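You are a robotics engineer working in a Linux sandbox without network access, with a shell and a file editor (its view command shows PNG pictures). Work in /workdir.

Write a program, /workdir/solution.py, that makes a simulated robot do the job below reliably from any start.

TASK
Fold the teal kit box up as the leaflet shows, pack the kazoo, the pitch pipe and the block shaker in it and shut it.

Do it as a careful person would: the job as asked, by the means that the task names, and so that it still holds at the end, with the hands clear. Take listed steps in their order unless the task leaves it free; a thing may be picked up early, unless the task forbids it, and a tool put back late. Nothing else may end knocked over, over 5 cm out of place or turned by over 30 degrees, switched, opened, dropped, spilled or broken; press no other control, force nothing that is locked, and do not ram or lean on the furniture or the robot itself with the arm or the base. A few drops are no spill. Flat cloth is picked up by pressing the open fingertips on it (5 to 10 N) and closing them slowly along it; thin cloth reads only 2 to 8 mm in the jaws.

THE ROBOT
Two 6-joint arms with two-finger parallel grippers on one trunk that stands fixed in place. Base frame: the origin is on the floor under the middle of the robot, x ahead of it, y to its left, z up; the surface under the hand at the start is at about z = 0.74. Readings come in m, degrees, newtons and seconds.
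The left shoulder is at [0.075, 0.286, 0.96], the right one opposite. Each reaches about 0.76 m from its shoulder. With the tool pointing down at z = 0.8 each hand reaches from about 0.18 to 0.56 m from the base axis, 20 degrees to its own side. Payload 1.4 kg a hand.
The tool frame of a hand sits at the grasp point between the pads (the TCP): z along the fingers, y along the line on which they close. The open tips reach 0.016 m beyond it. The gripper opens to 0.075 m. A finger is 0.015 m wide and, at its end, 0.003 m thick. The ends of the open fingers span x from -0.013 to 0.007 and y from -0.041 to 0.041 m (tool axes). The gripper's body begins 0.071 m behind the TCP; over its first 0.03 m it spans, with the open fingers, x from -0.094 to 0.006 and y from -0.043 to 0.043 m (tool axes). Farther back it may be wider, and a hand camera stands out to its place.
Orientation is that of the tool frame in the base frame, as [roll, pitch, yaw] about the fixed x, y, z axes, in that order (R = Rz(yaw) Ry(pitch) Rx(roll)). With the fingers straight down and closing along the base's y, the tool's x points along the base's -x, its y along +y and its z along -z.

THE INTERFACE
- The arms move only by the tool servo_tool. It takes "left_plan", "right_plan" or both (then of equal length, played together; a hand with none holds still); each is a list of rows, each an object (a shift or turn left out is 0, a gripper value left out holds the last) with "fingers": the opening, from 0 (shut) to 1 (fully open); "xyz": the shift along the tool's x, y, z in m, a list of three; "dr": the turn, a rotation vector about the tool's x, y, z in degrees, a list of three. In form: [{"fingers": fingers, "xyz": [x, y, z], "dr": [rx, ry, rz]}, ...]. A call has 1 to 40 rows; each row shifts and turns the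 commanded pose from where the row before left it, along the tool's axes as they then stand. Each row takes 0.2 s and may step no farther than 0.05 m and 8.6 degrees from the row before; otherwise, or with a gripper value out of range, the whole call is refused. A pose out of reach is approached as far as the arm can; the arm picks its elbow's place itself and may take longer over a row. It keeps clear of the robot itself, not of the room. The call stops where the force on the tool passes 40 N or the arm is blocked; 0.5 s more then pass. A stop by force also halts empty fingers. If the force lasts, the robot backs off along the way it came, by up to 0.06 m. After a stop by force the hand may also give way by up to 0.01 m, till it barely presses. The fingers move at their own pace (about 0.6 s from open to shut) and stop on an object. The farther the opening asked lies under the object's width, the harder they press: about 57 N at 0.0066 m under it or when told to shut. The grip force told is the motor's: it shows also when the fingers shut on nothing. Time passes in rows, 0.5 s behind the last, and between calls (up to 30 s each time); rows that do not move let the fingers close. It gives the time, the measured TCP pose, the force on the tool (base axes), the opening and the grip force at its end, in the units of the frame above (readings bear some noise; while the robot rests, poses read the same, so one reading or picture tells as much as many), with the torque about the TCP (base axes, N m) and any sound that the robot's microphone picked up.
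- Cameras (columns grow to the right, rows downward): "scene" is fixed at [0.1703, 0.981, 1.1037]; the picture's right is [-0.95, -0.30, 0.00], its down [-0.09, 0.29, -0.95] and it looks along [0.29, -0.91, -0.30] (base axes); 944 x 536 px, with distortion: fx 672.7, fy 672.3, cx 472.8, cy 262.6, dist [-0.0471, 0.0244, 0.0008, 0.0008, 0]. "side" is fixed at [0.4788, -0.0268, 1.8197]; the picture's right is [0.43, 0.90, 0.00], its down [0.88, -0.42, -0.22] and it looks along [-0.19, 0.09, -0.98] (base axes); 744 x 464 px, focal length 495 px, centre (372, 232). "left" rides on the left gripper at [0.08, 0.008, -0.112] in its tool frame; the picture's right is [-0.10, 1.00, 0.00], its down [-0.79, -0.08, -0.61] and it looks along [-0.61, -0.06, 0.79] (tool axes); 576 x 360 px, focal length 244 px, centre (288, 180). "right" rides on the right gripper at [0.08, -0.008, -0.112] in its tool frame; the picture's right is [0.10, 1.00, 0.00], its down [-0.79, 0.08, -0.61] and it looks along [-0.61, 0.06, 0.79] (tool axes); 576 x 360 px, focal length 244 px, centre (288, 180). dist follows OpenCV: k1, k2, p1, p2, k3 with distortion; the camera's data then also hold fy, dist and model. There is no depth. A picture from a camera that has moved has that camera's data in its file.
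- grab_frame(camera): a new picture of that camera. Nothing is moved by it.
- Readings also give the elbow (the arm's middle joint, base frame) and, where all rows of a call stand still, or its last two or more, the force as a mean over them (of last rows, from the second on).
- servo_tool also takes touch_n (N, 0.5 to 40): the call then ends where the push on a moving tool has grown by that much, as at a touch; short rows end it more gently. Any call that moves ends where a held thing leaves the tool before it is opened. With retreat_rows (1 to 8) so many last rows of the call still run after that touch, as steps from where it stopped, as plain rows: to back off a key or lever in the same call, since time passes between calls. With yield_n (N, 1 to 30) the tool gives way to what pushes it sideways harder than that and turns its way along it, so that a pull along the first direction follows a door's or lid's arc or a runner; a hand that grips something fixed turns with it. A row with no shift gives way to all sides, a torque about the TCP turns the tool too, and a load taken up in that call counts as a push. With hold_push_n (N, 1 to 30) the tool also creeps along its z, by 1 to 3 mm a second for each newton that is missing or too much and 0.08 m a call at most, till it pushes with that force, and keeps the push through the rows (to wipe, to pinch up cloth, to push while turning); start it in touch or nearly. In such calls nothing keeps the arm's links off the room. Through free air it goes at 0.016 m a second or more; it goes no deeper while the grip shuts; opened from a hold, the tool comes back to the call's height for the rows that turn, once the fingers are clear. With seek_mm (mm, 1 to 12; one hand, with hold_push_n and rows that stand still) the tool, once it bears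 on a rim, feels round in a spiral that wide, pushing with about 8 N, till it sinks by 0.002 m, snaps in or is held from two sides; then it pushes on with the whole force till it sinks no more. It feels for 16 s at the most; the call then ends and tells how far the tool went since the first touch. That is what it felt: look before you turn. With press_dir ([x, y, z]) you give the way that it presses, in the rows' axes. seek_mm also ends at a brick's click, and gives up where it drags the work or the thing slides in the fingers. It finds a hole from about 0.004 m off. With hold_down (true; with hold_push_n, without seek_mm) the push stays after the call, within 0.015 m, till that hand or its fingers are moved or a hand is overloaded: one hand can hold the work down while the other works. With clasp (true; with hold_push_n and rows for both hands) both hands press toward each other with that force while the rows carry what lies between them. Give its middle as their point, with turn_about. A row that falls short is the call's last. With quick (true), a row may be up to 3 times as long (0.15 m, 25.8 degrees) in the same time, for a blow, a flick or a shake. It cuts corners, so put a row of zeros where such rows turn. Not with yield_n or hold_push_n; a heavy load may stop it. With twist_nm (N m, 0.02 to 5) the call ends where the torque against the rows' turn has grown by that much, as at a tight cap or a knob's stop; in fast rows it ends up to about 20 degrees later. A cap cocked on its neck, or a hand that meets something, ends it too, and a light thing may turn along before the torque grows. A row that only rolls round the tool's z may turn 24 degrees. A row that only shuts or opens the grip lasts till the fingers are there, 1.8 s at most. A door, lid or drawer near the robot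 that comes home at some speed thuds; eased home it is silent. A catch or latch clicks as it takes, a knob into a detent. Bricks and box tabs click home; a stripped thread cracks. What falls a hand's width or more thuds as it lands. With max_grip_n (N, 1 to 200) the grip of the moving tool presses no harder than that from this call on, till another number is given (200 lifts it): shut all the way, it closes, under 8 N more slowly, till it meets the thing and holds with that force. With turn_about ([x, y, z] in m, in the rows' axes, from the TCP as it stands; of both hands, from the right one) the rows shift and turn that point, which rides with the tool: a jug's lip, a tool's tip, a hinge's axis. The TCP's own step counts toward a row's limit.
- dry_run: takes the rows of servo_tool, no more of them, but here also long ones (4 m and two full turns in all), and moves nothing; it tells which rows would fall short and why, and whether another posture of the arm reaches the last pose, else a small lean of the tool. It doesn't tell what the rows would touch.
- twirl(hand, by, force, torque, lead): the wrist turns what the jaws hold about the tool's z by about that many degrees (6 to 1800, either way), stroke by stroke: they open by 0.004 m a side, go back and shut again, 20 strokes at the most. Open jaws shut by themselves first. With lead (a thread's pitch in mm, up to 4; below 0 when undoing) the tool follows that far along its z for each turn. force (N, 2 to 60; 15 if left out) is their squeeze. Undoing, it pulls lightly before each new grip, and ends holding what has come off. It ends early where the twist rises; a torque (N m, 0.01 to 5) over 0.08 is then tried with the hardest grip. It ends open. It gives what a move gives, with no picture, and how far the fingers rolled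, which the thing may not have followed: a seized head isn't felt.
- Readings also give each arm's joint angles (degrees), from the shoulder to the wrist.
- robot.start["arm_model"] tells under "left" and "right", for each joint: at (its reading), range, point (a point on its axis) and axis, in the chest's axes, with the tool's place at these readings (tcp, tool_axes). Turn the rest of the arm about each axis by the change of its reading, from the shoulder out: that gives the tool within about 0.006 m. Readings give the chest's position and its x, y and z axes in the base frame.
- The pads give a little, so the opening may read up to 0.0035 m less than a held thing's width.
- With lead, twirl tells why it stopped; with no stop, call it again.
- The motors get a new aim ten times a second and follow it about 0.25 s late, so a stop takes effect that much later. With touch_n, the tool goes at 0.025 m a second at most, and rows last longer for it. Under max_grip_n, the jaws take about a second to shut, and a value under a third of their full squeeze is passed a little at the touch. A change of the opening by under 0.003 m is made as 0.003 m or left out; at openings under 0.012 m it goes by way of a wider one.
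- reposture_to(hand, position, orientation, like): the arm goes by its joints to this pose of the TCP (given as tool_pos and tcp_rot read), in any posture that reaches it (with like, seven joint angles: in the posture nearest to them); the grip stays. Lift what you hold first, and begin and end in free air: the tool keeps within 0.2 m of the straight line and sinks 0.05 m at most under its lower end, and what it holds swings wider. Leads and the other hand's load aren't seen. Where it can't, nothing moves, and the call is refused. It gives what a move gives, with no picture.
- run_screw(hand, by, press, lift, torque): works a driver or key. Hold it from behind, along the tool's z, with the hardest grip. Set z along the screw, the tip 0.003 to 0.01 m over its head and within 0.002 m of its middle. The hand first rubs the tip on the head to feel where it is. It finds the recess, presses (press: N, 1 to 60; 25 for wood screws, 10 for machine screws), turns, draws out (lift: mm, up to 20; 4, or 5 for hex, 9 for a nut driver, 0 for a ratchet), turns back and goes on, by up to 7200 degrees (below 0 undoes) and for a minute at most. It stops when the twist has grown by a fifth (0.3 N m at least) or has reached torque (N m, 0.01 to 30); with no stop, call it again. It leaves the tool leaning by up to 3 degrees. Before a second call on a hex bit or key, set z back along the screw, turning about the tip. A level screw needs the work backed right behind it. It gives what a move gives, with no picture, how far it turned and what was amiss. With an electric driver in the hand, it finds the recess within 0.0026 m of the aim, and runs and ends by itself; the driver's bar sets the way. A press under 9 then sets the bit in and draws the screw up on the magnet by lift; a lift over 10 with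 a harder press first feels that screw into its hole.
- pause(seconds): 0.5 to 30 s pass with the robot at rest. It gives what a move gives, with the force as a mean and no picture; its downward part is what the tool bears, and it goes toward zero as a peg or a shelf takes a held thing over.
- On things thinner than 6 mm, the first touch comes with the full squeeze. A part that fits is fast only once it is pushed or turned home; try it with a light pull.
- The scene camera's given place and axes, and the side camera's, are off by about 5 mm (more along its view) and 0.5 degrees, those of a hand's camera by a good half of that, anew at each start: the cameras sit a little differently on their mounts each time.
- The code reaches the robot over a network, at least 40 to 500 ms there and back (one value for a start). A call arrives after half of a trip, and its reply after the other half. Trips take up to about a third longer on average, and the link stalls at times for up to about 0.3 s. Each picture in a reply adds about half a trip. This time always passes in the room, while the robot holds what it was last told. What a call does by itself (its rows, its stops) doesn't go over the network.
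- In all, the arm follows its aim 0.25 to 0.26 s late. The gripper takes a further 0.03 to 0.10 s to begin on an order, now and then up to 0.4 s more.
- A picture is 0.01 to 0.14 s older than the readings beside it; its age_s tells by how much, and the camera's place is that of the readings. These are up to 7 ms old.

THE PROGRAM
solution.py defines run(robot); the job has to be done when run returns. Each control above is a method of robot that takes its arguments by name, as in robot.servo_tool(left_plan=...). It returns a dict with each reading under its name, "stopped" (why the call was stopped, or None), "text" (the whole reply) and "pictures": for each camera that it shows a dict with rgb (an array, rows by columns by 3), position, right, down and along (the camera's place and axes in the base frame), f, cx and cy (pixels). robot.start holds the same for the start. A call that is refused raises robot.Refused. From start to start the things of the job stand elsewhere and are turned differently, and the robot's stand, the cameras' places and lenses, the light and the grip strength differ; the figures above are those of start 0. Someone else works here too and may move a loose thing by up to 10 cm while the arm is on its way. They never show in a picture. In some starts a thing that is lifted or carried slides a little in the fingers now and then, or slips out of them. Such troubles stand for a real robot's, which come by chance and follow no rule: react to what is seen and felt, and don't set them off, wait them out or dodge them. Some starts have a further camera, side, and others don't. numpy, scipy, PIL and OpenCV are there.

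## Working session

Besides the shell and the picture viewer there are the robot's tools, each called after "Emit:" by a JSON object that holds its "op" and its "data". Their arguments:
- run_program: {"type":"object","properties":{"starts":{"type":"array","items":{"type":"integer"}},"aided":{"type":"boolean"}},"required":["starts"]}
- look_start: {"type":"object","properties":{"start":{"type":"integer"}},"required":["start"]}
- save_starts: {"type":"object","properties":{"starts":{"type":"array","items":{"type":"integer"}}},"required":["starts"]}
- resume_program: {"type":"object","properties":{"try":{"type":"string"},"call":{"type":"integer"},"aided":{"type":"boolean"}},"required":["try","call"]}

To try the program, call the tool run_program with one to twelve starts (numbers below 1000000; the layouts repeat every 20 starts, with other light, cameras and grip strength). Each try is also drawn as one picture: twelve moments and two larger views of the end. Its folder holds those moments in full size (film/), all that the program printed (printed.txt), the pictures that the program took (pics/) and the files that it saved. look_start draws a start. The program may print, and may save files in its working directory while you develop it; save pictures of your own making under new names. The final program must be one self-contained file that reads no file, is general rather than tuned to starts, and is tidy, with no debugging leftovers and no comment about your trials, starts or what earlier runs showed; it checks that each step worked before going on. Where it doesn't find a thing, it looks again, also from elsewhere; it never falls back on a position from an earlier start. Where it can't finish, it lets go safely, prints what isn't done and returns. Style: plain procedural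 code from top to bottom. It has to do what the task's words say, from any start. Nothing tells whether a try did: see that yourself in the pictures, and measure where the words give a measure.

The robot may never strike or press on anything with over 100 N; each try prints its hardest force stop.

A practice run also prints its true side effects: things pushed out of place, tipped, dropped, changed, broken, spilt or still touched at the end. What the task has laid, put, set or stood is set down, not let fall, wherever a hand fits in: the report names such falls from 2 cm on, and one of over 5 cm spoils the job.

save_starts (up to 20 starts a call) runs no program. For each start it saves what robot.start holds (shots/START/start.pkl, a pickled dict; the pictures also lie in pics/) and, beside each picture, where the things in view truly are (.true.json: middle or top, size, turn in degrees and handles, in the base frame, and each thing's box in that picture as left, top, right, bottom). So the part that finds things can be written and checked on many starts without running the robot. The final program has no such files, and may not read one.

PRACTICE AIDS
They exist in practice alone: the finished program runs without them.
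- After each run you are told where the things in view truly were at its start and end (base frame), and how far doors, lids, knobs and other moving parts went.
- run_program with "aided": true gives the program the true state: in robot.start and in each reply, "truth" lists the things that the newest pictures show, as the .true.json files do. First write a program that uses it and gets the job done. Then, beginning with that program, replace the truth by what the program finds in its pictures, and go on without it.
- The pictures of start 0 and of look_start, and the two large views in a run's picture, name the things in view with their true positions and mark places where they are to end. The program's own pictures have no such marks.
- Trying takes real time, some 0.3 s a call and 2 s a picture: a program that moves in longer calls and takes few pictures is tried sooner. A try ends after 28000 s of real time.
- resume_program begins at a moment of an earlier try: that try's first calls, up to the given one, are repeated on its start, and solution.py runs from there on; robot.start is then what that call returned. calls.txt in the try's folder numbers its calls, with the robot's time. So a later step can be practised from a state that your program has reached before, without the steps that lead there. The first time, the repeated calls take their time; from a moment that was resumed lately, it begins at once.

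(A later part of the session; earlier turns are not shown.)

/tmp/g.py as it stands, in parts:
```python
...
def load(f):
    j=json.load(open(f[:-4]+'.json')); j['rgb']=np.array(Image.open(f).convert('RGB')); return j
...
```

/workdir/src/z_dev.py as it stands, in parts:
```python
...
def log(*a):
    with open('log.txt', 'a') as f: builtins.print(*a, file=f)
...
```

```bash
cd /workdir && cut -c1-250 runs/028_start13/log.txt | head -9; head -1 runs/031_start13/log.txt | cut -c1-250; grep -v "^    " runs/023_start13/log.txt | grep seen | cut -c1-150; grep seen runs/020_start13/log.txt | cut -c1-120;  grep "^    " runs/050_start13/log.txt | cut -c1-420 | head -8; grep -h -A3 '"time"\|time' runs/051_start13/calls.txt | head -5; sed -n '500,506p' runs/051_start13/calls.txt | cut -c1-200
```

```text
[229] gripped O [-137.3   19.3] I [-135.1   19.7] g2 lean 9 | nS=73.0 nFE=80.0 WT=69.0 IW=12.0 fS=80.1 nBE=83.0 fFE=77.8 fBE=72.3 | box [373.  98.  -6.] z0 t0
[231] pulled O [-88.2  65.6] I [-86.   65.6] g2 lean 0 | nS=73.0 FW=86.6 nFE=88.4 WT=6.2 IW=-1.9 fS=80.1 nBE=82.9 fFE=88.8 fBE=72.0 | box [372.  98.  -6.] z0 t0
[232] let go O [-139.7  104.2] I [-95.2 104. ] g44 lean -0 | nS=73.0 FW=49.2 nFE=80.1 WT=35.9 IW=4.9 fS=80.1 nBE=82.9 fFE=78.8 fBE=71.8 | box [372.  98.  -6.] z0 t0
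== state pulled after call 232
[234] (-115, 68, 15, 45, (1, 0)) O [-157.2   56.8] I [-114.3   68.6] g44 lean 15 | nS=73.0 FW=52.5 nFE=80.1 WT=39.7 IW=4.9 fS=80.1 nBE=82.9 fFE=79.9 fBE=71.7 | box [372.  98.  -6.] z0 t0
[235] (-90, 74, 15, 45, (2, 0)) O [-128.6   63.1] I [-85.8  75.4] g44 lean 16 | nS=73.0 FW=69.1 nFE=82.1 WT=47.6 IW=6.0 fS=80.1 nBE=82.9 fFE=84.7 fBE=71.7 | box [372.  98.  -6.] z0 t0
[236] (-68, 70, 15, 45, (2, -1)) O [-108.7   57.8] I [-65.8  69.6] g44 lean 15 | nS=73.2 FW=81.3 nFE=93.9 WT=54.0 IW=7.3 fS=80.1 nBE=82.9 fFE=87.6 fBE=71.7 | box [372.  98.  -6.] z0 t0
[238] (-57, 57, 15, 45, (2, -3)) O [-95.8  45.7] I [-52.9  57.8] g44 lean 16 | nS=78.5 FW=89.0 nFE=109.5 WT=63.3 IW=11.1 fS=82.5 nBE=82.9 fFE=99.9 fBE=71.7 | box [372.  98.  -6.] z0 t0
[239] (-55, 45, 15, 38, (1, -5)) O [-87.2  39.2] I [-50.   49.9] g39 lean 16 | nS=83.0 FW=91.4 nFE=115.8 WT=67.8 IW=15.6 fS=84.7 nBE=82.9 fFE=104.2 fBE=71.7 | box [372.  98.  -6.] z0 t0
[235] (-53, 28, 0, 46, (0, -6)) O [-96.9  37.2] I [-50.5  37.9] g46 lean 1 | nS=91.8 FW=91.0 nFE=108.9 WT=82.9 IW=19.9 fS=90.0 nBE=82.9 fFE=101.1 fBE=71.7 | box [372.  98.  -6.] z0 t0
[165] inner wall seen 0.6 n98/100 | nS=73.0 nFE=80.0 fS=78.9 nBE=83.2 fFE=78.6 fBE=79.9 | box [366. 103.  -3.] z1 t0
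[175] inner wall seen 12.3 n57/68 | nS=73.0 nFE=79.9 WT=8.9 IW=3.1 fS=80.3 nBE=83.2 fFE=78.7 fBE=79.8 | box [372. 103.  -6.] z1 t0
[185] inner wall seen 16.5 n57/65 | nS=73.0 nFE=79.9 WT=11.8 IW=3.6 fS=80.3 nBE=83.1 fFE=77.8 fBE=79.7 | box [373. 103.  -6.] z1 t0
[195] inner wall seen 28.4 n59/70 | nS=73.0 nFE=79.8 WT=19.6 IW=6.4 fS=79.9 nBE=83.0 fFE=73.0 fBE=79.6 | box [373. 102.  -6.] z1 t0
[205] inner wall seen 41.4 n52/56 | nS=73.0 nFE=79.8 WT=29.5 IW=9.6 fS=79.8 nBE=83.0 fFE=71.6 fBE=79.6 | box [373. 100.  -6.] z1 t0
[214] inner wall seen 70.0 n0/60 | nS=73.0 nFE=80.1 WT=71.5 IW=9.8 fS=80.1 nBE=83.0 fFE=77.8 fBE=79.6 | box [373.  98.  -6.] z1 t0
[4] near side seen 0.3 n140/142 |  | box [365. 103.  -3.] z0 t0
[14] near side seen 5.9 n123/124 | nS=5.4 | box [364. 103.  -3.] z1 t0
[23] near side seen 20.7 n120/123 | nS=22.2 | box [364. 103.  -3.] z1 t0
[33] near side seen 37.1 n125/126 | nS=39.2 | box [363. 103.  -3.] z1 t0
[43] near side seen 52.0 n128/128 | nS=53.8 | box [361. 103.  -3.] z1 t0
[52] near side seen 77.6 n115/120 | nS=79.2 nFE=-1.1 nBE=-1.1 | box [360. 103.  -4.] z1 t0
[54] far side seen -0.6 n120/123 | nS=79.2 nFE=-1.1 nBE=-1.1 | box [360. 103.  -4.] z1 t0
[64] far side seen 2.4 n125/125 | nS=79.2 nFE=-1.1 fS=2.7 nBE=-1.1 | box [362. 103.  -3.] z0 t0
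[74] far side seen 11.5 n103/116 | nS=79.1 nFE=-1.1 fS=12.7 nBE=-1.1 | box [362. 103.  -3.] z1 t0
[84] far side seen 34.2 n116/120 | nS=79.1 nFE=-1.1 fS=35.9 nBE=-1.1 | box [363. 103.  -3.] z1 t0
[94] far side seen 49.4 n123/125 | nS=79.1 nFE=-1.1 fS=51.5 nBE=-1.1 | box [365. 103.  -3.] z0 t0
[103] far side seen 78.2 n107/108 | nS=79.1 nFE=-1.1 fS=79.9 nBE=-1.1 | box [366. 103.  -3.] z1 t0
     a26 | land r-2 i26 z-0 g70.7/0 F3,13 A0 b0 | closed r-2 i24 z-0 g61.1/13 F-3,13 A0 b-2 | half r11 i22 z0 g38.4/0 F-5,16 A6 b0 | rolled r32 i24 z-0 g37.8/0 F-5,19 A6 b0 | held r32 i24 z-0 g37.8/0 F-5,20 A6 b0
     a30 | land r-2 i31 z-0 g74.9/0 F1,14 A6 b0 | closed r-2 i29 z-1 g65.9/13 F-2,13 A6 b-3 | half r12 i29 z-0 g62.1/4 F-7,17 A30 b-3 | rolled r34 i26 z0 g47.4/7 F-6,19 A62 b0 | held r34 i26 z0 g47.4/7 F-5,19 A62 b1
     a30 | land r-3 i32 z0 g74.6/0 F1,13 A34 b0 | closed r-2 i27 z-1 g57.3/7 F-3,14 A36 b-3 | half r14 i29 z-0 g42.6/0 F-6,20 A80 b-3 | rolled r33 i30 z0 g41.9/0 F-5,22 A93 b-3 | upright 30.5 r33 i30 z-0 g31.0/0 F-5,23 A111 b-3 | held r33 i30 z-0 g31.0/0 F-5,22 A111 b-3
     a34 | land r-1 i28 z0 g57.6/0 F0,17 A78 b0 | closed r-1 i27 z-0 g48.3/0 F-4,20 A78 b-1 | half r17 i27 z0 g47.7/0 F-4,18 A78 b-1 | rolled r36 i27 z0 g47.4/0 F-3,17 A81 b-1 | upright 26.4 r37 i23 z0 g26.2/0 F-1,18 A114 b-1 | pre 6.2 r39 i23 z-0 g26.2/0 F-5,19 A115 b-1 | over r42 i6 z12 g6.1/2 F-1,0 A122 b0 | held r42 i8 z10 g6.1/2 F0,2 A122 b2
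     a34 | land r-2 i32 z-0 g57.3/0 F-5,27 A80 b1 | closed r-2 i30 z-3 g46.7/0 F-9,29 A80 b1 | half r16 i32 z-0 g46.1/0 F-5,24 A80 b1 | rolled r35 i32 z-0 g46.1/0 F-5,19 A87 b1 | upright 29.9 r35 i31 z-0 g31.4/0 F-4,18 A112 b1 | pre 9.1 r38 i30 z-0 g29.1/0 F-3,21 A116 b1 | over r37 i28 z0 g9.9/24 F-2,18 A156 b1 | held r37 i28 z0 g9.6/22 F-1,18 A155 b1
500 1293.7 s servo_tool
501 1297.2 s servo_tool
502 1299.2 s servo_tool
503 1303.7 s servo_tool
504 1316.6 s pause
505 1318.8 s servo_tool
506 1320.6 s servo_tool
```

```bash
cd /workdir && cat > /tmp/c.py <<'EOF'
import json,glob,numpy as np,cv2
from PIL import Image
import matplotlib; matplotlib.use('Agg'); import matplotlib.pyplot as plt
EOF
python3 /tmp/c.py 2>&1 | tail -1
cat > /tmp/c.py <<'EOF'
import json,glob,numpy as np,cv2
from PIL import Image
np.set_printoptions(precision=2,suppress=True,linewidth=200)
out={}
for k in range(20):
    for cam in ('right','left'):
        f=f'shots/{k}/pics/000_{cam}.true.json'
        d=json.load(open(f)); d=d if isinstance(d,list) else d['things']
        rgb=np.array(Image.open(f.replace('.true.json','.png')).convert('RGB')); L=np.log(cv2.GaussianBlur(rgb.astype(np.float32),(0,0),1)+8); u,v=L[...,0]-L[...,1],L[...,1]-L[...,2]
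        wood=(u>0.03)&(u<0.45)&(v>0.12)&(v<0.8)&(rgb[...,0]>50); w=np.array([np.median(u[wood]),np.median(v[wood])])
        out.setdefault('wood',[]).append([*w,np.std(u[wood]),np.std(v[wood])])
        for t in d:
            if t['name'] in('kazoo','pitch pipe','block shaker') and 'box' in t:
                l,tp,r,b=t['box']; U,V=u[tp:b,l:r].ravel()-w[0],v[tp:b,l:r].ravel()-w[1]
                if tp<3 or len(U)<100: continue
                s={'kazoo':V,'pitch pipe':-V,'block shaker':U}[t['name']]; m=s>np.percentile(s,85 if t['name']=='kazoo' else 60)
                out.setdefault(t['name'],[]).append([k,np.median(U[m]),np.median(V[m]),*w])
print('wood',np.percentile(out['wood'],[0,10,50,90,100],axis=0))
for n in ('kazoo','pitch pipe','block shaker'):
    print(n,' '.join(f'{int(r[0])}:({r[1]:.2f},{r[2]:.2f})' for r in out[n]))
print(' '.join(f'{int(r[0])}:({r[1]+r[3]:.2f},{r[2]+r[4]:.2f})' for r in out['pitch pipe']))
EOF
python3 /tmp/c.py
```

```text
ModuleNotFoundError: No module named 'matplotlib'
wood [[0.13 0.26 0.03 0.06]
 [0.16 0.33 0.04 0.07]
 [0.2  0.37 0.06 0.09]
 [0.25 0.43 0.07 0.12]
 [0.29 0.46 0.09 0.13]]
kazoo 0:(0.04,1.41) 0:(0.10,1.57) 1:(0.08,1.52) 2:(-0.01,1.20) 2:(0.04,1.27) 4:(-0.02,1.42) 4:(0.04,1.43) 5:(-0.02,1.36) 5:(-0.01,1.21) 6:(0.02,1.22) 6:(-0.01,1.34) 7:(0.01,1.50) 7:(0.05,1.58) 8:(-0.00,1.37) 8:(0.06,1.54) 9:(0.08,1.46) 10:(0.24,1.12) 10:(-0.01,1.28) 11:(0.06,1.51) 12:(0.03,1.43) 13:(0.05,1.52) 13:(0.04,1.59) 14:(0.30,1.27) 14:(-0.07,0.92) 15:(-0.02,1.26) 15:(0.04,1.42) 16:(0.05,1.38) 17:(0.00,1.13) 17:(0.03,1.30) 18:(0.05,1.49) 18:(0.12,1.62) 19:(0.02,1.48) 19:(0.04,1.40)
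pitch pipe 0:(-0.21,-0.38) 0:(-0.13,-0.30) 1:(-0.19,-0.32) 1:(-0.13,-0.28) 2:(-0.17,-0.31) 3:(-0.15,-0.34) 6:(-0.18,-0.33) 6:(-0.15,-0.31) 7:(-0.14,-0.33) 7:(-0.11,-0.28) 8:(-0.19,-0.34) 8:(-0.14,-0.29) 9:(-0.12,-0.31) 9:(-0.06,-0.23) 10:(-0.14,-0.26) 10:(-0.11,-0.26) 11:(-0.17,-0.31) 11:(-0.15,-0.29) 12:(-0.19,-0.34) 12:(-0.12,-0.26) 13:(-0.12,-0.25) 13:(-0.12,-0.28) 14:(-0.29,-0.41) 14:(-0.11,-0.32) 15:(-0.13,-0.30) 17:(-0.19,-0.34) 17:(-0.12,-0.26) 18:(-0.16,-0.33) 18:(-0.15,-0.30) 19:(-0.16,-0.32)
block shaker 0:(0.66,0.15) 0:(0.56,0.35) 1:(0.57,0.27) 1:(0.57,0.43) 2:(0.51,0.26) 3:(0.61,0.35) 3:(0.64,0.57) 4:(0.59,0.38) 4:(0.61,0.52) 5:(0.62,0.29) 6:(0.58,0.45) 7:(0.59,0.23) 8:(0.70,0.26) 8:(0.66,0.43) 9:(0.65,0.38) 9:(0.70,0.46) 10:(0.71,-0.01) 10:(0.59,0.44) 11:(0.52,0.11) 11:(0.58,0.44) 12:(0.52,0.25) 12:(0.58,0.38) 13:(0.60,0.43) 13:(0.64,0.60) 14:(0.72,0.03) 14:(0.67,0.49) 15:(0.59,0.49) 16:(0.54,0.30) 16:(0.55,0.41) 17:(0.66,0.31) 17:(0.52,0.33) 18:(0.57,0.29) 18:(0.62,0.48) 19:(0.59,0.41)
0:(0.01,-0.01) 0:(0.11,0.08) 1:(0.03,0.06) 1:(0.05,0.06) 2:(0.02,0.04) 3:(0.06,0.08) 6:(-0.02,0.01) 6:(0.01,0.01) 7:(0.08,0.05) 7:(0.17,0.15) 8:(0.05,0.02) 8:(0.04,0.04) 9:(0.12,0.15) 9:(0.08,0.13) 10:(-0.00,-0.00) 10:(0.04,0.01) 11:(0.05,0.07) 11:(0.06,0.08) 12:(0.03,0.04) 12:(0.10,0.11) 13:(0.07,0.09) 13:(0.09,0.06) 14:(0.00,0.01) 14:(0.08,0.05) 15:(0.06,0.10) 17:(0.02,0.03) 17:(0.08,0.10) 18:(0.00,0.11) 18:(0.05,0.11) 19:(0.09,0.12)
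```

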